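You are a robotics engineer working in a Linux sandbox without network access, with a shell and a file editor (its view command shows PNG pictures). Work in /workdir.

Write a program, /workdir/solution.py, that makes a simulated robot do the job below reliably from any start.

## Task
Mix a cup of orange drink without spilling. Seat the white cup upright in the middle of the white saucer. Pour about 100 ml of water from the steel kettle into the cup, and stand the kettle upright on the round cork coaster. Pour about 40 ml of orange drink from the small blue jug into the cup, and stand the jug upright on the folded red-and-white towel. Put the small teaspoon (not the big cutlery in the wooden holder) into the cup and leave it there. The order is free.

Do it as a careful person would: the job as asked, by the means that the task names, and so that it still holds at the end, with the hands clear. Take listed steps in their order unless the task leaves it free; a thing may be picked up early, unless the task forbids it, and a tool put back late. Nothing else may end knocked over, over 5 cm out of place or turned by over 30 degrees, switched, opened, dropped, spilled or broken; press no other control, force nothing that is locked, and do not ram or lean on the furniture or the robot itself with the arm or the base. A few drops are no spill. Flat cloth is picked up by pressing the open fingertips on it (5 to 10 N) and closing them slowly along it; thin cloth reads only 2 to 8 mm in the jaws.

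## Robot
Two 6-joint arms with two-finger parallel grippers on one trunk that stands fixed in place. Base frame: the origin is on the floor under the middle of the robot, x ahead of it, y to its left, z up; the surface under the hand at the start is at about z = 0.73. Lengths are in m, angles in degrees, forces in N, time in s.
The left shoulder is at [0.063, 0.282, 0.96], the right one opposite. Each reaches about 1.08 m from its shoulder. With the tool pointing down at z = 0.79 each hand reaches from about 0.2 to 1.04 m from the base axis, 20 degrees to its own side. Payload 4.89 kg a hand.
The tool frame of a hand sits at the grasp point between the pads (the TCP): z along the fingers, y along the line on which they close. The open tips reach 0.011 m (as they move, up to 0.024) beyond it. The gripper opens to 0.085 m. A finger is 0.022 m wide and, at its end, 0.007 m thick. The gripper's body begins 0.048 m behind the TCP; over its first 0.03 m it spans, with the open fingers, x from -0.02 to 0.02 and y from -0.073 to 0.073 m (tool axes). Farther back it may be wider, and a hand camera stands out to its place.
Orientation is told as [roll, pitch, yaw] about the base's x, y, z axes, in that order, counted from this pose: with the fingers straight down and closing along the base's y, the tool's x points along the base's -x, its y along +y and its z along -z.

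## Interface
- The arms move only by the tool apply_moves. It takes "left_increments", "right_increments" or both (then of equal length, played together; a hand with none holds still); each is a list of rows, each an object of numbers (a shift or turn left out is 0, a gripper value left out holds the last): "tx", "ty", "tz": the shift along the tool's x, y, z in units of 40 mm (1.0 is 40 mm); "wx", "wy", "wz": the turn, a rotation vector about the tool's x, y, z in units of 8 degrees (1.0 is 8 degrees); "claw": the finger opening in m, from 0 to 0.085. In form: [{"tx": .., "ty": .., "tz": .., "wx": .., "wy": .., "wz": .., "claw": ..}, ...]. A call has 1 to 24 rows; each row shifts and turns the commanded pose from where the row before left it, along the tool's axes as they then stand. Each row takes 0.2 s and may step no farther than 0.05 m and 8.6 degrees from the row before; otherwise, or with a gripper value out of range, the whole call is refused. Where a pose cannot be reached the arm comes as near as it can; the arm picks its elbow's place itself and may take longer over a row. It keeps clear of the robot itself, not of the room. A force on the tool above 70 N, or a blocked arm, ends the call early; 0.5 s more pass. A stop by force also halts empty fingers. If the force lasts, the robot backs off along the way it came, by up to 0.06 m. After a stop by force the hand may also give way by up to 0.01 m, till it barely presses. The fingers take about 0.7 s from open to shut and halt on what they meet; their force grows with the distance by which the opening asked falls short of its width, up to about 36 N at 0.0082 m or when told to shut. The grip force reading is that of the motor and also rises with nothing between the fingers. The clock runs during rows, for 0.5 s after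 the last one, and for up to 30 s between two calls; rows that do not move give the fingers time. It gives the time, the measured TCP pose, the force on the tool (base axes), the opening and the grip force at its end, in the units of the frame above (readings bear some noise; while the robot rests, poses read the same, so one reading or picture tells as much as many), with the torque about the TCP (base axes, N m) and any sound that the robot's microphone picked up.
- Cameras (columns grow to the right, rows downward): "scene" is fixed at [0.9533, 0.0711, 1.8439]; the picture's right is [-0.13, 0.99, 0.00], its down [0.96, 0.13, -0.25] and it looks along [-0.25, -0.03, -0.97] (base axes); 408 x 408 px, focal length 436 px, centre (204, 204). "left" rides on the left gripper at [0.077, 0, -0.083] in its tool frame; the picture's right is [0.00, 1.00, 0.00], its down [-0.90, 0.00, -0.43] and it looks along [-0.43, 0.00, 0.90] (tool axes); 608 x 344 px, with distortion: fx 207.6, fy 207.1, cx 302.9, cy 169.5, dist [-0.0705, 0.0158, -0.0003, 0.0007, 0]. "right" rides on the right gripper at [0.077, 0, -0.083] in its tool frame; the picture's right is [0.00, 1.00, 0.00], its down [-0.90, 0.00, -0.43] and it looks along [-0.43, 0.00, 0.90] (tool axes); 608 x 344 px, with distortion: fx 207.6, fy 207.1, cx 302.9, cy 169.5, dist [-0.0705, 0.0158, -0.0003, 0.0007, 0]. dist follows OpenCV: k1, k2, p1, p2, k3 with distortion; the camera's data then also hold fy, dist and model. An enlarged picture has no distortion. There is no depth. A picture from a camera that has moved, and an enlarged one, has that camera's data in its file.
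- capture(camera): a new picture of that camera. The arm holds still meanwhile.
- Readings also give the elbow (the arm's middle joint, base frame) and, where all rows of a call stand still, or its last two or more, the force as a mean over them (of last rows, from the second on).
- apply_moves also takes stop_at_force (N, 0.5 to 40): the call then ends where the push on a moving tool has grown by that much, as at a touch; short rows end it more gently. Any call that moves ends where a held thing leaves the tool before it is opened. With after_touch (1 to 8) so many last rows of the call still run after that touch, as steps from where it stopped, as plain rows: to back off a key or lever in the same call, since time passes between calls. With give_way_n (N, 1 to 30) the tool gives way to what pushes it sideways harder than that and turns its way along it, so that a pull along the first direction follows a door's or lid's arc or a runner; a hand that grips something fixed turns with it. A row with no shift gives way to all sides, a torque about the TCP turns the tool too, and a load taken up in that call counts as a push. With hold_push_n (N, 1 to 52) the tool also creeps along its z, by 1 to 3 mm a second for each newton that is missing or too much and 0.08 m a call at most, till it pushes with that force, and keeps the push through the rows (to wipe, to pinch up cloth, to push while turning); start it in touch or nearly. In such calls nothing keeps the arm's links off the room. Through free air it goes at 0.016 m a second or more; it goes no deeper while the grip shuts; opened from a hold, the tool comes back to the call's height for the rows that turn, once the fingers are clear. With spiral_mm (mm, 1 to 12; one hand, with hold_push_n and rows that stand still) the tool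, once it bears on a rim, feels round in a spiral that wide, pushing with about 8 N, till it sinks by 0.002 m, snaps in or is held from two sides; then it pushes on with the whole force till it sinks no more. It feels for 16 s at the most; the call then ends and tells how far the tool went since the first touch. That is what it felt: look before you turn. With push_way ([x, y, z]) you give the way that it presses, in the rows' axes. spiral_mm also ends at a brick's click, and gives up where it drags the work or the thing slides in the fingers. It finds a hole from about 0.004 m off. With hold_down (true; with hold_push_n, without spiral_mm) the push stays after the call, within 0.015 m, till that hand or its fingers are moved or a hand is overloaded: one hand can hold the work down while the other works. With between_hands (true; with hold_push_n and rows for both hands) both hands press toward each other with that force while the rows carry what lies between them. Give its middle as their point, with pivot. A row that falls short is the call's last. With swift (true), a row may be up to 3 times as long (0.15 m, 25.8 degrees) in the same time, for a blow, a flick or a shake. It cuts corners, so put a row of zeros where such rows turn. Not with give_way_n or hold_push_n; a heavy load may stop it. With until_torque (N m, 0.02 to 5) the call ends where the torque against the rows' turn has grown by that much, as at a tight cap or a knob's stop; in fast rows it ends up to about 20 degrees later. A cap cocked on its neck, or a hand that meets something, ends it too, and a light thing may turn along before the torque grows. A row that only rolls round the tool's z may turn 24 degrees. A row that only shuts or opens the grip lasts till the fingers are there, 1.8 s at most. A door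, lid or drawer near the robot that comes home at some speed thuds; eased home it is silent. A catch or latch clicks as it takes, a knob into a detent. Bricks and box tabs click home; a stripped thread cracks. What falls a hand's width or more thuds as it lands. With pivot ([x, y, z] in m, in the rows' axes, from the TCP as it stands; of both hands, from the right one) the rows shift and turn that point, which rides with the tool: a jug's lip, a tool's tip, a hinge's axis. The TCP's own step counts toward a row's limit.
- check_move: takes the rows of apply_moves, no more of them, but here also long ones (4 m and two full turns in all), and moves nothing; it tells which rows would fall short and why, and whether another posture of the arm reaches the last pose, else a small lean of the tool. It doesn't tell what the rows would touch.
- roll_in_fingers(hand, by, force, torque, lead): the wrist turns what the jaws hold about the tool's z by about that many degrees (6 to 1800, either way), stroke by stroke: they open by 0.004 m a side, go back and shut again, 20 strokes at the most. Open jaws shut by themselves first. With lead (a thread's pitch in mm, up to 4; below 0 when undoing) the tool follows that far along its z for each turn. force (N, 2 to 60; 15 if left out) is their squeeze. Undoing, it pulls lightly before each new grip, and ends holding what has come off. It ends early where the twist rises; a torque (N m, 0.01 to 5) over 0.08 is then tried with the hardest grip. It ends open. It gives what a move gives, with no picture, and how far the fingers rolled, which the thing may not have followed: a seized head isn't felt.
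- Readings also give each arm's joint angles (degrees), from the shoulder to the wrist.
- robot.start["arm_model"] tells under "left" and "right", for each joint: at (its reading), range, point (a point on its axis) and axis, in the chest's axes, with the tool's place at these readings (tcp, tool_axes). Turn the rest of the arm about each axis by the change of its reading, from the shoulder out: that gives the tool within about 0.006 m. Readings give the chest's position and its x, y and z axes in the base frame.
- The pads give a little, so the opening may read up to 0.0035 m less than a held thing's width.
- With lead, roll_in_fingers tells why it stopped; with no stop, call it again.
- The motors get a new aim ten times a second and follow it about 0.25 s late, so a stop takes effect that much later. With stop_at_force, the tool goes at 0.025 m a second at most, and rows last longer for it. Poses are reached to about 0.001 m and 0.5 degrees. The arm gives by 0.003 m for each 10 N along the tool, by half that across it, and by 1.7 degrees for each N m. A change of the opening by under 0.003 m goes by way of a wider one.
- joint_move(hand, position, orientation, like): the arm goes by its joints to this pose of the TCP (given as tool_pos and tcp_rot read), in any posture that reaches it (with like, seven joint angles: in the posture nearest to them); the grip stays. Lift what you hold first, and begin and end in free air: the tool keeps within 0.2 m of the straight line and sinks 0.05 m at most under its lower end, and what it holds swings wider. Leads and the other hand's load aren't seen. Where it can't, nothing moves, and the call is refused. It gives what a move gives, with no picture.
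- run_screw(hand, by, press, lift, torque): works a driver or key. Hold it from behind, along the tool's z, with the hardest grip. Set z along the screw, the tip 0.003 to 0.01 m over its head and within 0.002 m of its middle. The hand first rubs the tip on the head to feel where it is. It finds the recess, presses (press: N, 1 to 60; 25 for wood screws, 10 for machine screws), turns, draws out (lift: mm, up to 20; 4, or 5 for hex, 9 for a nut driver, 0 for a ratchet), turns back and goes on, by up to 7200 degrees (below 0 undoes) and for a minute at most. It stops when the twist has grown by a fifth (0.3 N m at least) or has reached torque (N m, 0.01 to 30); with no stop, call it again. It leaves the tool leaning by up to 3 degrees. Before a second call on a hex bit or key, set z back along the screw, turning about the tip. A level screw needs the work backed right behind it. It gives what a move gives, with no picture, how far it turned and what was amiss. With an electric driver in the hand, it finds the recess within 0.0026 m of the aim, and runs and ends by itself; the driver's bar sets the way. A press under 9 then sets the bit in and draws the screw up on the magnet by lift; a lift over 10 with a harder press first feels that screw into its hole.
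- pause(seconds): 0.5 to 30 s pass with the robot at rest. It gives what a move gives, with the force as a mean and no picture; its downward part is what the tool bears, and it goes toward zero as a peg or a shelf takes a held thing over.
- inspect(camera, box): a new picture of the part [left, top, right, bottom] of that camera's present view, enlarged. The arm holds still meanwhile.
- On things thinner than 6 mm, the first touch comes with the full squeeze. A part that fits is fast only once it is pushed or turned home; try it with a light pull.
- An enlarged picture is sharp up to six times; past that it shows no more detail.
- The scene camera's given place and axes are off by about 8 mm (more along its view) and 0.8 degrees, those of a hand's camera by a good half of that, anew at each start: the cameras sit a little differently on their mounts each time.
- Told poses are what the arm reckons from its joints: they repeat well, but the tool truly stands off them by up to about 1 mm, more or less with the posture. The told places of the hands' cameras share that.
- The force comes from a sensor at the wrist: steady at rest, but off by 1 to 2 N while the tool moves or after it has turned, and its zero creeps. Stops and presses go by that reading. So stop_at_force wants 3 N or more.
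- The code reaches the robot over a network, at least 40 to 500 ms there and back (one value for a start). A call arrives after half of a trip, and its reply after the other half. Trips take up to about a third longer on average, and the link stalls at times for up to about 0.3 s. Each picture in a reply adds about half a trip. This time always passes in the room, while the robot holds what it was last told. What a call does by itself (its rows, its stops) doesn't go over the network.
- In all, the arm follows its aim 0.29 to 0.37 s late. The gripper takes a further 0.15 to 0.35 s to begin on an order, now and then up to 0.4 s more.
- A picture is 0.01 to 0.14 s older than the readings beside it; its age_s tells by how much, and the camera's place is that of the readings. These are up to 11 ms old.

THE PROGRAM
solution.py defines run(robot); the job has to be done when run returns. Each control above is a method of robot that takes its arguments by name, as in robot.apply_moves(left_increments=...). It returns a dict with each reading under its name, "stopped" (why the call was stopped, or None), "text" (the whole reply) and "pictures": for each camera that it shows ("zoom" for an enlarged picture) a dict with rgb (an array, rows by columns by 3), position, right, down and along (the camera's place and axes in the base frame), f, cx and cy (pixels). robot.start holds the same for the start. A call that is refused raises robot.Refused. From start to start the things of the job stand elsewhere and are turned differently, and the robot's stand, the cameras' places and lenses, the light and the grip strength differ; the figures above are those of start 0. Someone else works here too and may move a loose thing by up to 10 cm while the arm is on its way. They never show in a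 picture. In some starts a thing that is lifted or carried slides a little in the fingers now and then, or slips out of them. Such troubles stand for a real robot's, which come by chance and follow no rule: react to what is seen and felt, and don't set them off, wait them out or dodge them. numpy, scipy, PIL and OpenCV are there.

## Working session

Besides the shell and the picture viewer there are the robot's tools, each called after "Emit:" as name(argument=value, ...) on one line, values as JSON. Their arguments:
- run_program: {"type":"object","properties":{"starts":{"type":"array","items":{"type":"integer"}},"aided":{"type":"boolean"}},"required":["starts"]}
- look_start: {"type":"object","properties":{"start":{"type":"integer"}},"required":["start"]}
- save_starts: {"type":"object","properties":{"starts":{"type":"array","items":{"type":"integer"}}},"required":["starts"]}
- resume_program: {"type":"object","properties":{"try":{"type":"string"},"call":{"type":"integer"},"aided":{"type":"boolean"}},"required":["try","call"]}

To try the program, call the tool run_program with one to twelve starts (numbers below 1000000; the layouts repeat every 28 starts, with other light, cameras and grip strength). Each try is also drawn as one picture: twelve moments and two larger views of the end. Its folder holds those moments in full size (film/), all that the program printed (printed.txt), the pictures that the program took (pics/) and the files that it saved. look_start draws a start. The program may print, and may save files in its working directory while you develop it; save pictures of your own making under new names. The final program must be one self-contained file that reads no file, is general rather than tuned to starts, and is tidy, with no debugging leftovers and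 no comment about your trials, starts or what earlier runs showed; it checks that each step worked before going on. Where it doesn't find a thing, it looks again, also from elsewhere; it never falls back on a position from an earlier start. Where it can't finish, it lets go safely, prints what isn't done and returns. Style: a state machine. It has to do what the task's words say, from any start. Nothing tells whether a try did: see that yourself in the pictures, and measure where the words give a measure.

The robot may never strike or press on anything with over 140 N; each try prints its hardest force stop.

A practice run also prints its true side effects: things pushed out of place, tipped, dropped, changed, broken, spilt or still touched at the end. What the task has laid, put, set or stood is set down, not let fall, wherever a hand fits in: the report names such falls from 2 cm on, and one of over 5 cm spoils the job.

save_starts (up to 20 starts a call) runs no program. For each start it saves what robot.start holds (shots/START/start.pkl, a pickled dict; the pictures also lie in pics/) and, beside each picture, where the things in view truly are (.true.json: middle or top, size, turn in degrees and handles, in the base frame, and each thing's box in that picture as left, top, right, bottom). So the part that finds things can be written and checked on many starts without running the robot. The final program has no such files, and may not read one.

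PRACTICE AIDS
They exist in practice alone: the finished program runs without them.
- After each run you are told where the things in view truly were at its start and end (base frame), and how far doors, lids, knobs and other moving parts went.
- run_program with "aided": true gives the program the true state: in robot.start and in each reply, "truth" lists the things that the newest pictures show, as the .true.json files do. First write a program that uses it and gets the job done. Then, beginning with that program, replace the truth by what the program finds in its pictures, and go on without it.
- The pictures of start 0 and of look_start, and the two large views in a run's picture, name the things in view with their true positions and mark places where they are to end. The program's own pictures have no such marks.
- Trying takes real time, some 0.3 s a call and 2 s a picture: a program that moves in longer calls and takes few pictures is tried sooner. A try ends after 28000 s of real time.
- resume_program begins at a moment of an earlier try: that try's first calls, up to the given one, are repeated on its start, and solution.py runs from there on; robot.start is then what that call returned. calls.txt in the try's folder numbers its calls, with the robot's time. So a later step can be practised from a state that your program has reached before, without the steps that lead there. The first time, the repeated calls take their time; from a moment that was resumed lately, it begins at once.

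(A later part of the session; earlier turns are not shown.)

```bash
cd /workdir && sed -n 200,226p src/20_things.py; cat src/40_arm.py src/50_room.py
```

```text
            axes = turn(Y, lean) @ turn(X, roll) @ pointing((0, 0, 0), -Z, side * X)
            bars = {0: (0.134, 0, 0.173) if lean >= 0 else (0.125, 0, 0.178), 20: (0.092, 0, 0.187)}
            for cost in (0, 20) if abs(roll) < 30 else (0,):
                grasp = Grasp(backed(pose_of(bars[cost]) @ axes, 0.004), OPEN, 0.07)
                options.append((cost + abs(roll) + abs(lean) / 3, grasp))
        return [grasp for _, grasp in sorted(options, key=lambda option: option[0])]

    def gives(self, grasp, before, after):
        """On a hook it sags and slews as its weight pries the fingers apart."""
        sag = np.diff(np.interp((before, after), (0.0285, 0.046, 0.058), (0, 24.5, 30))) * grasp.hook
        return turn_about(np.array([0.128, 0, 0.136]), 0.23 * grasp.pose[1, 2] * Z - Y, sag)


class Spoon(Thing):
    """Its x runs toward the bowl."""
    name, material, level, press, widths = "teaspoon", "steel", 0.008, 3.0, (0.002, 0.014)
    parts = [lathe((7, 2), (14.5, 11)) * [1.6, 1, 1] + X * 0.047] + tube(
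        (-70, 2, 8.5, 2), (-45, 4, 8, 2), (15, 13, 4.5, 2), (25, 12, 5, 2))
    columns = [(0.047, 0.024, 0.014), (0.01, 0.014, 0.014), (-0.02, 0.014, 0.01), (-0.055, 0.016, 0.006)]
    bulk = balls([(0.055, 0, 0.008), (0.035, 0, 0.008), (0, 0, 0.01)], 0.014)
    tip = np.array([0.07, 0, 0.009])
    stride, pace, slips = 1.0, CAREFUL, []

    def grasps(self):
        """From above, near the end of the handle."""
        return [Grasp(pointing((x, 0, 0.025 + 0.008 * abs(lean)), -Z - lean * X, side * X), 0.028, 0.08)
                for x, lean in ((-0.042, 0), (-0.034, 0), (-0.046, -0.25), (-0.029, 0.25)) for side in (1, -1)]

# ---------------------------------------------------------------- arms

CAMERA_MOUNT = pointing((0.077, 0, -0.083), (-0.4322, 0, 0.9018), Y)
NO_LOAD = np.zeros((0, 4))


class Arm:
    """One arm: its kinematics, its bulk as a set of balls, and its moves."""

    ELBOW, FOREARM_END, FINGERS, LOAD = 6, 17, 31, 39      # where these are in the list of balls

    def __init__(self, link, side):
        self.link, self.side = link, side
        self.inward = 1.0 if side == "right" else -1.0
        model = link.robot.start["arm_model"][side]
        points, axes = np.array(model["point"]), np.array(model["axis"])
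        self.base = points[0] + link.reading["chest position"]
        self.upper = np.linalg.norm(np.cross(points[3] - points[1], axes[1]))
        self.fore = np.linalg.norm(np.cross(points[4] - points[3], axes[1]))
        self.offset = abs((points[5] - points[0]) @ axes[1])
        self.wrist = abs((points[6] - points[5]) @ axes[5])
        self.length = np.linalg.norm(np.cross(model["tcp"] - points[5], axes[5]))
        self.limits = np.delete(model["range"], 2, axis=0) + [3.0, -3.0]
        self.limits[2, 0] = 14.0
        self.hold, self.held_width = None, 0.0
        self.home = pose_of((0.42, -0.52 * self.inward, 1.16), TOOL_DOWN)
        self.flipped_home = pointing((0.66, -0.50 * self.inward, 1.20), X, Z)
        self.bulk_at_home = self.bulk(self.solve(self.home[None]), OPEN, NO_LOAD)[0]

    def read(self, name):
        return np.array(self.link.reading[f"{self.side}_{name}"])

    @property
    def pose(self):
        axes = Rotation.from_euler("xyz", self.read("tcp_rot"), degrees=True).as_matrix()
        return pose_of(self.read("tool_pos"), axes @ TOOL_DOWN)

    @property
    def angles(self):
        return np.delete(self.read("joint angles"), 2)

    @property
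    def flipped(self):
        return self.angles[4] < 0

    @property
    def opening(self):
        return float(self.read("grip_width"))

    def frames(self, angles):
        """For rows of joint angles: the inward axis, elbow, wrist, wrist axis and tool pose."""
        swing, lift, elbow, pitch, fold, roll = np.radians(angles).T[..., None]
        ahead = heading(np.degrees(self.inward * swing[:, 0]))
        inward = self.inward * np.cross(Z, ahead)
        middle = self.base + self.upper * (np.sin(lift) * ahead + np.cos(lift) * Z)
        wrist = middle + self.fore * (np.sin(lift + elbow) * ahead + np.cos(lift + elbow) * Z)
        droop = lift + elbow - pitch
        axis = np.cos(droop) * ahead - np.sin(droop) * Z
        z = np.cos(fold) * inward - np.sin(fold) * (np.cos(droop) * Z + np.sin(droop) * ahead)
        x = -np.cos(roll) * axis - self.inward * np.sin(roll) * np.cross(z, axis)
        tool = np.tile(np.eye(4), (len(angles), 1, 1))
        tool[:, :3, :3] = np.stack([x, np.cross(z, x), z], axis=-1)
        tool[:, :3, 3] = wrist + self.offset * inward + self.wrist * axis + self.length * z
        return inward, middle, wrist, axis, tool

    def solve(self, poses, flipped=False):
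        """Joint angles along a path of poses, or None if the arm cannot follow it."""
        x, z = poses[:, :3, 0], poses[:, :3, 2]
        reach = poses[:, :3, 3] - self.length * z - self.base
        with np.errstate(invalid="ignore", divide="ignore"):
            swing = (np.arctan2(reach[:, 1], reach[:, 0])
                     - self.inward * np.arcsin(self.offset / np.hypot(*reach[:, :2].T)))
            ahead = heading(np.degrees(swing))
            left = np.cross(Z, ahead)
            fold = np.arccos(self.inward * (z * left).sum(1)) * (-1 if flipped else 1)
            axis = np.cross(z, left) / np.sin(fold)[:, None]
            droop = np.arctan2(-axis[:, 2], (axis * ahead).sum(1))
            wrist = reach - self.wrist * axis
            out, up = (wrist * ahead).sum(1), wrist[:, 2]
            elbow = np.arccos((out ** 2 + up ** 2 - self.upper ** 2 - self.fore ** 2)
                              / (2 * self.upper * self.fore))
        lift = np.arctan2(out, up) - np.arctan2(self.fore * np.sin(elbow),
                                                self.upper + self.fore * np.cos(elbow))
        roll = np.arctan2(-(np.cross(axis, x) * z).sum(1), -(axis * x).sum(1))
        angles = np.degrees(np.column_stack([self.inward * swing, lift, elbow,
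                                             lift + elbow - droop, fold, self.inward * roll]))
        centre = self.limits[3].mean()
        angles[:, 3] = wrap(angles[:, 3] - centre) + centre
        within = (angles > self.limits[:, 0]) & (angles < self.limits[:, 1])
        if not within.all() or np.abs(np.sin(fold)).min() < 0.25:
            return None
        return angles if np.abs(np.diff(angles, axis=0)).max(initial=0) < 90 else None

    def bulk(self, angles, opening, load):
        """For rows of joint angles: balls (x, y, z, radius) that cover arm, hand and load."""
        inward, middle, wrist, axis, tool = self.frames(angles)
        knee = wrist + self.offset * inward
        z = tool[:, :3, 2]
        links = [(self.base + 0.138 * inward, middle + 0.138 * inward, 0.062, 6),
                 (middle + 0.15 * inward, middle, 0.066, 3),
                 (middle, wrist, 0.048, 8),
                 (wrist - 0.02 * inward, knee, 0.048, 4),
                 (knee - 0.02 * axis, knee + self.wrist * axis, 0.048, 3),
                 (tool[:, :3, 3] - (self.length + 0.02) * z, tool[:, :3, 3] - 0.15 * z, 0.048, 4)]
        arm = np.concatenate([
            np.concatenate([np.linspace(a, b, count, axis=1),
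                            np.full((len(angles), count, 1), radius)], axis=2)
            for a, b, radius, count in links], axis=1)
        jaw = opening / 2
        finger = np.array([(0, jaw + 0.005, 0.003, 0.012), (0, jaw + 0.008, -0.018, 0.014),
                           (0, jaw / 2 + 0.033, -0.042, 0.018), (0, 0.044 + jaw / 6, -0.068, 0.022)])
        palm = [(0, 0, -0.115, 0.042), (0, 0, -0.095, 0.036), (0.082, 0, -0.094, 0.030)]
        local = np.concatenate([palm, finger, finger * [1, -1, 1, 1], load])
        hand = np.tile(local, (len(angles), 1, 1))
        hand[..., :3] = np.einsum("nij,mj->nmi", tool[:, :3, :3], local[:, :3]) + tool[:, None, :3, 3]
        return np.concatenate([arm, hand], axis=1)

    def bulk_now(self):
        return self.bulk(self.angles[None], self.opening, self.hold.load if self.hold else NO_LOAD)[0]

    def send(self, rows, **options):
        """Run rows; the answer is why they stopped, or None."""
        stopped = self.link.call("apply_moves", **{f"{self.side}_increments": rows}, **options)["stopped"]
        if self.hold:
            _, thing, grasp = self.hold
            if self.opening < thing.widths[0]:
                self.forget()
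                raise Slip(f"the {thing.name} slipped out of the {self.side} hand")
            thing.pose = self.pose @ np.linalg.inv(grasp.pose) @ thing.gives(grasp, self.held_width, self.opening)
            self.keep(self.hold)
        return stopped

    def keep(self, hold):
        """Take a hold's thing, where it now is, as fast in the hand."""
        grasp = hold.grasp._replace(pose=np.linalg.inv(hold.thing.pose) @ self.pose)
        self.hold, self.held_width, hold.thing.held = hold._replace(grasp=grasp), self.opening, True

    def forget(self):
        if self.hold:
            self.hold.thing.held, self.hold = False, None

    def rows_through(self, poses):
        rows, before = [], self.pose
        for pose in poses:
            step = np.linalg.inv(before) @ pose
            spin = Rotation.from_matrix(step[:3, :3]).as_rotvec(degrees=True)
            rows.append(dict(zip(("tx", "ty", "tz", "wx", "wy", "wz"),
                                 [*(step[:3, 3] / 0.04).tolist(), *(spin / 8).tolist()])))
            before = pose
        return rows

    def follow(self, path, pace=FAST, touch=None):
        """Follow a path with soft starts and stops. With touch (N), True if it ended at one."""
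        path = np.concatenate([self.pose[None], path[1:]])
        distance, angle = apart(path[:-1], path[1:])
        marks = np.concatenate([[0], np.cumsum(np.maximum(distance / pace[0], angle / pace[1]) + 1e-9)])
        calls = math.ceil(marks[-1] / 21)
        share = marks[-1] / calls
        speeds = np.ones(1)
        while speeds.sum() < share or len(speeds) < min(4, 3 * share):
            count = len(speeds) + 1
            speeds = np.minimum(1, np.minimum(np.arange(1, count + 1), np.arange(count, 0, -1)) / 3)
        for call in range(calls):
            at = np.interp(share * (call + np.cumsum(speeds) / speeds.sum()), marks, np.arange(len(path)))
            legs = np.minimum(at.astype(int), len(path) - 2)
            poses = [between(path[leg], path[leg + 1], part - leg)[0] for leg, part in zip(legs, at)]
            stopped = self.send(self.rows_through(poses), **({"stop_at_force": touch} if touch else {}))
            if stopped and touch and "as much as was asked" in stopped:
                return True
            distance, angle = apart(self.pose, poses[-1])
            if stopped or distance > 0.009 or angle > 4.0:
                raise Trouble(f"the {self.side} arm did not get through: {stopped or 'it fell short'}")
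        return False

    def move(self, pose, pace=FAST, touch=None):
        return self.follow(line(self.pose, pose), pace, touch)

    def grip(self, opening):
        self.send([{"claw": float(np.clip(opening, 0, OPEN))}])

    def switch_wrist(self):
        """Go from one home pose to the other, which turns the wrist over."""
        pose = self.home if self.flipped else self.flipped_home
        like = np.insert(self.solve(pose[None], not self.flipped)[0], 2, 0.0)
        angles = Rotation.from_matrix(pose[:3, :3] @ TOOL_DOWN).as_euler("xyz", degrees=True)
        self.link.call("joint_move", hand=self.side, position=pose[:3, 3].tolist(),
                       orientation=angles.tolist(), like=like.tolist())
        if np.abs(self.angles - np.delete(like, 2)).max() > 10:
            raise Trouble(f"the {self.side} wrist did not turn over")


class Hold(NamedTuple):
    """An arm's grasp on a thing."""
    arm: Arm
    thing: Thing
    grasp: Grasp

    @property
    def load(self):
        return carried_balls(np.linalg.inv(self.grasp.pose), self.thing.bulk)

    def angles(self, poses):
        """Joint angles that take the thing through these poses, or None."""
        return self.arm.solve(poses @ self.grasp.pose, self.grasp.hook)

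    def swept(self, poses):
        """Balls that cover the arm and the thing at these poses."""
        return self.arm.bulk(self.angles(poses), self.thing.widths[1], self.load).reshape(-1, 4)


class Link:
    """The robot, with its newest readings."""

    def __init__(self, robot):
        self.robot = robot
        self.reading = dict(robot.start)

    @property
    def time(self):
        return self.reading["time_s"]

    def call(self, control, **arguments):
        try:
            reply = getattr(self.robot, control)(**arguments)
        except self.robot.Refused as refusal:
            raise Trouble(f"{control} was refused: {refusal}") from refusal
        self.reading.update(reply)
        return reply


# ---------------------------------------------------------------- free ways

@contextmanager
def supposed(thing, pose):
    """For a while, take a thing to stand at a pose (or, with None, nowhere)."""
    before = thing.pose, thing.held
    thing.pose, thing.held = pose, False
    try:
        yield
    finally:
        thing.pose, thing.held = before


class Room:
    """What is known of the table, and which ways over it are free."""

    def __init__(self, arms, things):
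        self.arms, self.things = arms, things
        self.flat_things = [thing for thing in things if thing.columns[0][2] < 0.02]
        self.floor = TABLE + 0.22       # above everything, until the things are found
        self.wall = 1.0

    def partner(self, arm):
        return self.arms[1 - self.arms.index(arm)]

    def nearer_first(self, place):
        return sorted(self.arms, key=lambda arm: np.linalg.norm(arm.base - place))

    def standing_things(self):
        return [thing for thing in self.things if thing.pose is not None and not thing.held]

    def gaps(self, spheres, spare=()):
        """From each ball to the nearest of the wall and the standing things that are not spared."""
        gap = self.wall - spheres[..., 0]
        for thing in self.standing_things():
            for x, radius, top in () if thing in spare else thing.columns:
                offset = spheres[..., :3] - carried(thing.pose, X * x)
                out, up = np.hypot(offset[..., 0], offset[..., 1]) - radius, offset[..., 2] - top
                gap = np.minimum(gap, np.where((out > 0) & (up > 0), np.hypot(out, up), np.maximum(out, up)))
        return gap - spheres[..., 3]

    def slack(self, arm, angles, opening, load=NO_LOAD, spare=(), other=None):
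        """The room to spare at each row of joint angles. Fingers and load may touch what is spared."""
        spheres = arm.bulk(angles, opening, load)
        other = self.partner(arm).bulk_now() if other is None else other
        limbs = spheres[:, Arm.ELBOW:Arm.LOAD]
        folded = [ball_gaps(row[Arm.FINGERS - 3:], row[:Arm.FOREARM_END]).min() for row in spheres]
        return np.min([self.gaps(spheres[:, :Arm.FINGERS]).min(1) - 0.008,
                       self.gaps(spheres[:, Arm.FINGERS:], spare).min(1) - 0.008,
                       (limbs[..., 2] - limbs[..., 3]).min(1) - self.floor - 0.005,
                       ball_gaps(spheres, other).min(1) - 0.04,
                       np.array(folded) - 0.01], axis=0)

    def admits(self, hold, pose):
        """Whether the open hand can come to its grasp, or leave it, with the thing at a pose."""
        arm, thing, grasp = hold
        angles = arm.solve(line(*grasp.approach(pose)), grasp.hook)
        with supposed(thing, pose):
            return angles is not None and self.slack(
                arm, angles, grasp.opening, spare=(thing,), other=self.partner(arm).bulk_at_home).min() >= 0

    def vacant(self, hold, pose):
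        """Whether a held thing can be left at a pose on the bare table."""
        inland = (TABLE_CORNERS[0] + 0.12 < pose[:2, 3]) & (pose[:2, 3] < TABLE_CORNERS[1] - 0.12)
        return inland.all() and self.gaps(carried_balls(pose, hold.thing.bulk)).min() > 0.012 and self.admits(hold, pose)

    def bears(self, hold, poses, spare=(), squeeze=0.006):
        """Whether a hold can take its thing through these poses, no more cramped than at the ends."""
        angles = hold.angles(poses)
        if angles is None:
            return False
        with supposed(hold.thing, None):
            slack = self.slack(hold.arm, angles, hold.thing.widths[1], hold.load, (*spare, *self.flat_things),
                               self.partner(hold.arm).bulk_at_home)
        return slack[-1] > -squeeze and slack.min() > min(0.0, slack[0], slack[-1]) - 0.002

    def carry_way(self, hold, start, goal, spare=()):
        """Poses that bring a thing from start to goal as low as may be, or None."""
        if not self.bears(hold, goal[None], spare):
            return None
        short = wrap(yaw_of(goal) - yaw_of(start))
        aside = unit(np.cross(goal[:3, 3] - start[:3, 3] + 1e-9, Z))
        leans = [np.linalg.inv(standing(pose[:3, 3], yaw_of(pose))) @ pose for pose in (start, goal)]
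        for height, swerve, spin in itertools.product(
                (hold.thing.lift, 0.1, 0.14), (0, 0.09, -0.09), (short, short - math.copysign(360, short))):
            a, b = (np.append(pose[:2, 3], max(pose[2, 3], TABLE + height)) for pose in (start, goal))
            shares = np.linspace(0, 1, 2 + int(max(flat_distance(start, goal) / 0.015, abs(spin) / 4)))
            across = [standing(a + share * (b - a) + swerve * math.sin(math.pi * share) * aside,
                               yaw_of(start) + share * spin) for share in shares] @ between(*leans, shares)
            poses = np.concatenate([line(start, across[0]), across, line(across[-1], goal)])
            if self.bears(hold, poses, spare):
                return poses
        return None

    def travel(self, arm, goal):
        """Bring an empty hand to a pose by a free way, over what lies between."""
        end, up, home, down = (arm.solve(pose[None], arm.flipped) for pose in (
            goal, raised(arm.pose, 0.16), arm.flipped_home if arm.flipped else arm.home, raised(goal, 0.16)))
        if end is None:
            raise Trouble(f"the {arm.side} arm cannot reach that far")
        shares = np.linspace(0, 1, 30)[:, None]
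        leave = 2 + np.abs(arm.angles - np.clip(arm.angles, *arm.limits.T))
        arch = np.sin(np.pi * shares) ** 0.7 * [0, -1, 0, -1, 0, 0]
        for stops, height in itertools.product(((), (up,), (down,), (up, down), (up, home, down)), (0, 7, 14, 24)):
            corners = [arm.angles, *(stop for stop in stops if stop is not None), end]
            angles = np.concatenate([a + shares * (b - a) + height * arch for a, b in zip(corners, corners[1:])])
            slack = self.slack(arm, angles, arm.opening)
            within = np.abs(angles - np.clip(angles, *arm.limits.T)) <= leave
            if within.all() and slack.min() >= min(0.015, slack[0], slack[-1]) - 0.002:
                arm.follow(arm.frames(angles)[4])
                return
        raise Trouble(f"no free way for the {arm.side} arm")

    def go_home(self, arm):
        """Bring an empty hand out of the way, with its wrist the usual way up."""
        if arm.flipped:
            self.go_home(self.partner(arm))
            self.travel(arm, arm.flipped_home)
            arm.switch_wrist()
        elif apart(arm.pose, arm.home)[0] > 0.01:
            self.travel(arm, arm.home)

    def all_home(self):
        """Bring both hands out of the way, beginning with the one that can go."""
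        with suppress(Trouble):
            self.go_home(self.arms[0])
        for arm in self.arms[::-1]:
            self.go_home(arm)

    def in_sight(self, eye, points, blinds, spare):
        """For each point: whether neither these balls nor a thing stands between it and an eye."""
        rays = np.pad(np.linspace(points, eye, 30)[1:], ((0, 0), (0, 0), (0, 1)))
        return np.minimum(self.gaps(rays, spare), ball_gaps(rays, blinds)).min(0) > 0
```

```bash
cd /workdir && cat src/60_eyes.py src/70_plans.py
```

```text
# ---------------------------------------------------------------- looking

SURVEY = [("left", (0.55, 0.2, TABLE), 8), ("left", (0.92, 0.2, TABLE + 0.1), 32),
          ("right", (0.55, -0.17, TABLE), 8), ("right", (0.92, -0.15, TABLE + 0.1), 32)]
WIDER_SURVEY = [("left", (0.5, 0.42, TABLE), 5), ("left", (0.8, 0.42, TABLE), 20), ("left", (0.72, 0.05, TABLE), 5),
                ("right", (0.48, -0.05, TABLE), 0), ("right", (0.75, -0.35, TABLE), 15)]


def viewpoint(target, distance, steep, azimuth, roll=0, above=18):
    """The tool pose whose camera sees a target above the fingers; steep is off the vertical."""
    sight = heading(azimuth) * math.sin(math.radians(steep)) - Z * math.cos(math.radians(steep))
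    camera = pointing(target - distance * sight, sight, heading(azimuth + 90)) @ turn(Z, roll) @ turn(X, -above)
    return camera @ np.linalg.inv(CAMERA_MOUNT)


class Eyes:
    """Finds things with the cameras on the hands."""

    def __init__(self, link, room):
        self.link, self.room = link, room
        self.arms = {arm.side: arm for arm in room.arms}
        self.wood = {}
        self.mount_errors = dict.fromkeys(self.arms)

    def snap(self, arm, target, half):
        """An enlarged view of what lies within half of a target."""
        lens = self.link.robot.start["pictures"][arm.side]
        local = carried(np.linalg.inv(arm.pose @ CAMERA_MOUNT), target)
        corners = carried(pointing(local, local, X), rings([(half, 0)], 8))
        rays = np.clip(corners[:, :2] / np.maximum(corners[:, 2:], 0.01), -1.8, 1.8)
        bend = np.polyval([lens["dist"][1], lens["dist"][0], 1], (rays ** 2).sum(1, keepdims=True))
        pixels = np.clip(lens["f"] * rays * bend + (lens["cx"], lens["cy"]), 0, lens["rgb"].shape[1::-1])
        box = [*pixels.min(0).astype(int).tolist(), *pixels.max(0).astype(int).tolist()]
        picture = self.link.call("inspect", camera=arm.side, box=box)["pictures"]["zoom"]
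        if arm.side not in self.wood:
            self.wood[arm.side] = wood_colour(picture)
        view = View(picture, self.mount_errors[arm.side], self.wood[arm.side])
        view.hide(arm.bulk_now()[Arm.FINGERS:Arm.LOAD])
        view.hide(self.room.partner(arm).bulk_now()[:Arm.LOAD])
        return view

    def look(self, arm, target, half, distance, steep, swing=0, roll=0, above=18):
        """Go and look at a target, as nearly as the arm's reach and the room allow."""
        azimuth = bearing(target - arm.base) + swing
        for more, back, share in itertools.product((0, 8, 16, 24, 32, 40), (0, 0.06), (1, -1, 0.5, -0.5)):
            pose = viewpoint(target, distance + back, steep + more, azimuth, roll * share, above)
            angles = arm.solve(pose[None])
            if angles is not None and self.room.slack(arm, angles, arm.opening)[0] > 0.015:
                self.room.travel(arm, pose)
                return self.snap(arm, target, half)
        raise Trouble(f"the {arm.side} arm finds no place to look from")

    def match(self, thing, view, low, high):
        """The thing's best pose in a view between two corners, and how sure it is (0: not at all)."""
        hidden = view.hidden.copy()
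        for other in self.room.things:
            if other.pose is not None and other.level > thing.level:
                view.hide_thing(other)
        corners = np.minimum(np.clip((low, high), *TABLE_CORNERS), (self.room.wall - 0.03, np.inf))
        score, pose = search(thing, view, *corners)
        support = thing.support if thing.support and thing.support.pose is not None else None
        if support and flat_distance(pose, support.pose) < 0.7 * support.columns[0][1]:
            pose = raised(pose, support.seat)
        pose, _, share = fit(thing, [view], pose, mount_freedom=view.mount_freedom)
        share *= view.framed(carried(pose, np.concatenate(thing.parts))) ** 2
        sure = score * share if score > thing.least_score and share > thing.least_share else 0.0
        if not sure and support and isinstance(thing, Cup) and thing.pose is not None:
            pose, share = fit_rim(view, standing(thing.goal, yaw_of(thing.pose)), 0.035)
            sure = share if share > 0.62 else 0.0
        view.hidden = hidden
        return pose, sure

    def survey(self, things):
        """Look over the table for these things, and farther round if need be. Gives those not found."""
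        views = []
        for stations in (SURVEY, WIDER_SURVEY):
            for side, target, steep in stations:
                self.room.go_home(self.room.partner(self.arms[side]))
                views.append(self.look(self.arms[side], np.array(target), 0.25, 0.55, steep, above=14))
            self.room.wall = np.median(list(filter(None, map(far_edge, views))) or self.room.wall)
            missing = []
            for thing in sorted(things, key=lambda thing: -thing.level):
                pose, sure = max((self.match(thing, view, *TABLE_CORNERS) for view in views), key=lambda m: m[1])
                if sure:
                    thing.pose = pose
                else:
                    missing.append(thing)
            if not missing:
                break
        return missing

    def calibrate(self, arm, saucer):
        """Learn how a camera sits on its mount from several views of the saucer."""
        self.room.go_home(self.room.partner(arm))
        self.mount_errors[arm.side] = None
        views = [self.look(arm, saucer.place + saucer.level * Z, 0.1, *how) for how in (
            (0.30, 10, 0, 0, 26), (0.50, 20, 0, 80, 18), (0.32, 35, 35 * arm.inward, 0, 4), (0.36, 20, 0, -50, 8))]
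        pose, error, share = fit(saucer, views, saucer.pose, ON_TABLE, ON_MOUNT, spans=(0.016, 0.008, 0.004, 0.002))
        if share < 0.8:
            raise Trouble(f"the {arm.side} camera's views of the saucer disagree")
        saucer.pose, self.mount_errors[arm.side] = pose, error

    def spot(self, thing, view):
        """Update a thing's pose from a view, if it is anywhere near where it was."""
        pose, sure = self.match(thing, view, thing.place[:2] - 0.13, thing.place[:2] + 0.13)
        if sure:
            thing.pose = pose
        return sure > 0

    def locate(self, thing):
        """Look closely at a thing, from elsewhere if it is not seen. Gives the view that shows it."""
        for steep, swing in ((0, 0), (0, 0), (25, 40), (25, -40)):
            arm, before = self.room.nearer_first(thing.place)[0], thing.pose
            self.room.go_home(self.room.partner(arm))
            view = self.look(arm, thing.place + Z * thing.level * 0.7, 0.12 + 0.4 * thing.level,
                             0.33 + 0.4 * thing.level, steep, swing)
            if self.spot(thing, view) and flat_distance(before, thing.pose) < 0.04:
                return view
        raise Trouble(f"the {thing.name} is not where it was")

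    def frame(self, arm, thing):
        """A view of a thing from where the arm is."""
        points = carried(thing.pose, np.concatenate(thing.parts))
        low, high = points.min(0), points.max(0)
        return self.snap(arm, (low + high) / 2, 0.6 * (high - low).max() + 0.015)

    def glance(self, thing, arm):
        """Update a thing's pose just before the hand goes to it; tell whether it is still there."""
        view = self.frame(arm, thing)
        if isinstance(thing, Cup):
            pose, share = fit_rim(view, thing.pose, 0.008)
        else:
            pose, _, share = fit(thing, [view], thing.pose, NEARBY, parts=thing.near_parts)
        there = share > (0.33 if isinstance(thing, Kettle) else 0.45) and flat_distance(pose, thing.pose) < 0.009
        if there:
            thing.pose = pose
        return there

    def track(self, arm, thorough=True):
        """Update how a thing sits in an arm's hand; tell whether it is seen.

        The hand's own camera shows it, roughly; one that is on a hook takes the other hand's.
        """
        _, thing, grasp = arm.hold
        watcher, parts, blur = (self.room.partner(arm), thing.parts, 0) if grasp.hook else (arm, thing.near_parts, 0.006)
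        view = self.frame(watcher, thing)
        best, best_pose = 0.56, None
        for drop, swing in thing.slips if thorough else thing.slips[:1]:
            pose, _, share = fit(thing, [view], thing.pose @ grasp.swing(swing) @ pose_of(-Z * drop), thing.play,
                                 pivot=grasp.pose[:3, 3], spans=(0.014, 0.007, 0.003), parts=parts)
            moved = np.linalg.norm(carried(pose - thing.pose, thing.bulk[:, :3]), axis=1).max()
            if drop == swing == 0 and share > best and moved < blur:
                return True
            if share > best:
                best, best_pose = share + 0.03, pose
            if best > (0.68 if grasp.hook else 0.88):
                break
        if best_pose is not None:
            thing.pose = best_pose
            arm.keep(arm.hold)
        return best_pose is not None

    def find_rim(self, cup, arm):
        """Update the cup's pose from where the arm is, exactly enough to gauge the level in it."""
        pose, share = fit_rim(self.snap(arm, cup.place + 0.045 * Z, 0.062), cup.pose, 0.01)
        if share < 0.55:
            raise Trouble("the cup is not where it was")
        cup.pose = pose

    def gauge(self, cup, arm, known):
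        """Millilitres in the cup, which had the known amount; None if its level is lost from sight."""
        view = self.snap(arm, cup.place + 0.045 * Z, 0.062)
        if fit_rim(view, cup.pose, 0.0012)[1] < 0.45:
            raise Trouble("the cup has moved")
        volume = liquid_volume(view, cup.pose, known - 20)
        return known if volume is None and known < 8 else volume


# ---------------------------------------------------------------- plans

SPINS = sorted(range(-175, 181, 5), key=lambda spin: (spin % 15 != 0, abs(spin)))


def on_the_spot(pose, spin):
    return np.array([pose @ turn(Z, angle) for angle in np.linspace(0, spin, 2 + int(abs(spin) / 4))])


class Pour(NamedTuple):
    """How good a pour is, its direction, the vessel's way to its start, and the other hand's post."""
    worth: float
    azimuth: float
    way: np.ndarray
    post: np.ndarray


class Planner:
    """Works out, without moving, how each step can be done. Its options come best first."""

    def __init__(self, room, cup):
        self.room, self.cup = room, cup

    def holds(self, thing, grasps):
        for arm, grasp in itertools.product(self.room.nearer_first(thing.place), grasps):
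            if self.room.admits(Hold(arm, thing, grasp), thing.pose):
                yield Hold(arm, thing, grasp)

    def landings(self, hold, start):
        """Poses over the thing's support, the least turned from start first, from which it can be set down."""
        thing = hold.thing
        for errors, spin in itertools.product(((0, -5, 5), (0,)), SPINS):
            goal = standing(thing.goal, yaw_of(start) + spin)
            over = raised(goal, thing.hover)
            if (all(self.room.admits(hold, goal @ turn(Z, error)) for error in errors)
                    and self.room.bears(hold, line(over, goal), (thing.support,))):
                yield over

    def ways_onto(self, hold, start):
        ways = (self.room.carry_way(hold, start, over, (hold.thing.support,))
                for over in itertools.islice(self.landings(hold, start), 20))
        return (way for way in ways if way is not None)

    def post(self, hold, poses, target, merit, distances=(0.36, 0.44, 0.52)):
        """The merit and the pose of the best place for the other hand to watch from, clear of a carry."""
        arm, busy, options = self.room.partner(hold.arm), hold.swept(poses[::2]), []
        for azimuth, steep, distance in itertools.product(range(0, 360, 15), (32, 40, 48), distances):
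            pose = viewpoint(target, distance, steep, azimuth)
            angles = arm.solve(pose[None])
            if angles is not None and self.room.slack(arm, angles, OPEN, other=busy)[0] > 0.015:
                options.append((merit((pose @ CAMERA_MOUNT)[:3, 3]), pose))
        return max(options, key=lambda option: option[0], default=(0, None))

    def landing_post(self, hold, way):
        """A post with a view of the support under the hovering thing."""
        thing, support = hold.thing, hold.thing.support
        edge = carried(support.pose, rings([(min(0.075, support.columns[0][1]), support.level)], 24))
        blinds = hold.swept(way[-1:])
        poses = np.concatenate([way, line(way[-1], raised(way[-1], -thing.hover))])

        def merit(eye):
            return self.room.in_sight(eye, edge, blinds, (support, thing)).mean() - 0.3 - 0.5 * abs(eye[2] - TABLE - 0.4)

        return self.post(hold, poses, thing.goal + Z * thing.level / 3, merit, (0.38, 0.48, 0.58, 0.7))

    def over_cup(self, vessel, axes):
        """The pose of a vessel that is turned so: its lip as low and near over the cup as is safe."""
        tilt, pouring = tilt_of(axes), vessel.pouring
        behind = np.interp(tilt, (0, 0.85 * pouring.dry), (0.085, 0.018))
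        floor = TABLE + np.interp(tilt, (pouring.first, pouring.dry), (vessel.lift - 0.02, 0.01))
        pose = pose_of(self.cup.place + behind * heading(yaw_of(axes)), axes[:3, :3]) @ pose_of(-vessel.lip)
        spheres = carried_balls(pose, vessel.bulk)
        lifts = np.arange(0.085, 0.3, 0.002)
        lifted = spheres + lifts[:, None, None] * [0, 0, 1, 0]
        others = [thing for thing in self.room.things if thing not in (self.cup, self.cup.support)]
        clear = np.minimum(self.room.gaps(lifted, others), lifted[..., 2] - lifted[..., 3] - floor).min(1)
        return raised(pose, lifts[np.argmax(clear > 0.015)])

    def tilted(self, vessel, azimuth, start, end):
        """A vessel's poses over the cup from one tilt to another."""
        return np.array([self.over_cup(vessel, turn(Z, azimuth + 180) @ turn(Y, -tilt))
                         for tilt in np.linspace(start, end, 2 + int(abs(end - start) / 3))])

    def pours(self, hold):
        """The pours that a hold can make and the other hand can watch, in no order."""
        vessel = hold.thing
        for azimuth in range(-180, 180, 12):
            tilts = self.tilted(vessel, azimuth, vessel.pouring.first, vessel.pouring.reach)
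            if self.room.bears(hold, tilts[::-1]) and self.room.bears(hold, tilts):
                way = self.room.carry_way(hold, vessel.pose, tilts[0])
                if way is not None:
                    worth, post = self.pour_post(hold, azimuth, way, tilts)
                    if worth > 0.1:
                        yield Pour(worth - len(way) / 200 - 6 * (way[:, 2, 3].max() - TABLE), azimuth, way, post)

    def best_pour(self, hold):
        """Of the good pours, one after which the vessel can go straight to its place, if there is one."""
        pours = sorted(self.pours(hold), key=lambda pour: -pour.worth)
        onward = (pour for pour in pours[:6] if exists(self.ways_onto(hold, pour.way[-1])))
        return first(itertools.chain(onward, pours), f"no way to pour the {hold.thing.name}")

    def pour_post(self, hold, azimuth, way, tilts):
        """A post with a view of the far shore in the cup, and of the vessel's side."""
        vessel, cup, (best_angle, leeway) = hold.thing, self.cup, hold.thing.pouring.watch
        blinds = hold.swept(np.array([pose for pose in tilts if tilt_of(pose) > vessel.pouring.flowing - 5])[::2])

        def merit(eye):
            offset = eye - cup.place
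            shore = cup.place + 0.02 * Z - 0.035 * heading(bearing(offset) + np.arange(-50, 51, 10))
            seen = self.room.in_sight(eye, shore, blinds, (cup, cup.support, vessel)).mean()
            aside = abs(abs(wrap(bearing(offset) - azimuth)) - best_angle)
            flaws = aside / 90 + abs(unit(offset)[2] - 0.77) + abs(offset[2] - 0.25 - 0.7 * vessel.level)
            return 2 * seen - 0.8 - flaws if aside <= leeway else 0.0

        return self.post(hold, np.concatenate([way, tilts]), cup.place + 0.05 * Z, merit)

    def pouring_holds(self, vessel):
        """Holds with which the vessel can be poured; first those that can also put it in its place."""
        holds = sorted(self.holds(vessel, vessel.grasps()), key=lambda hold: not exists(self.landings(hold, vessel.pose)))
        return (hold for hold in holds if exists(self.pours(hold)))

    def placing_holds(self, thing):
        return (hold for hold in self.holds(thing, thing.grasps()) if exists(self.ways_onto(hold, thing.pose)))

    def placeable(self, thing, pose):
        """Whether a hand could take a thing from a pose to its support."""
        with supposed(thing, pose):
            return exists(self.placing_holds(thing))

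    def useful_spins(self, vessel, holds):
        """Turns of a vessel on the spot, the least first, that bring it well within reach of a hold."""
        for spin in sorted(range(-300, 301, 15), key=abs)[1:]:
            poses = on_the_spot(vessel.pose, spin)
            swept = np.array([carried_balls(pose, vessel.bulk) for pose in poses])
            gaps = self.room.gaps(swept, (vessel, *self.room.flat_things)).min(1)
            if gaps.min() > min(0.006, gaps[0] - 0.004):
                with supposed(vessel, poses[-1]):
                    hold = next(holds(vessel), None)
                if hold and all(self.room.admits(hold, poses[-1] @ turn(Z, error)) for error in (-8, 8)):
                    yield spin

    def turns(self, vessel, spin):
        """Pinches, and the share of a turn that each can make; the longest first."""
        pinches = list(self.holds(vessel, vessel.pinches()))
        for share, hold in itertools.product((1, 0.75, 0.55, 0.4, 0.25), pinches):
            poses = on_the_spot(vessel.pose, spin * share)
            if self.room.bears(hold, poses, squeeze=0.03) and self.room.admits(hold, poses[-1]):
                yield hold, spin * share

    def spoon_ways(self, hold, start):
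        """Ways that bring the spoon over the cup, bowl down, and the pose in which it rests there."""
        cup = self.cup
        for height, spin in itertools.product((0.009, 0.016), SPINS[:24]):
            tip = standing(cup.place, yaw_of(start) + spin) @ pose_of((0.018, 0, height))
            rest = tip @ turn(Y, 46) @ pose_of(-hold.thing.tip)
            over = raised(rest, 0.08)
            if self.room.admits(hold, rest) and self.room.bears(hold, line(over, rest), (cup, cup.support)):
                way = self.room.carry_way(hold, start, over)
                if way is not None:
                    yield way, rest

    def spoon_holds(self, spoon):
        return (hold for hold in self.holds(spoon, spoon.grasps()) if exists(self.spoon_ways(hold, spoon.pose)))
```

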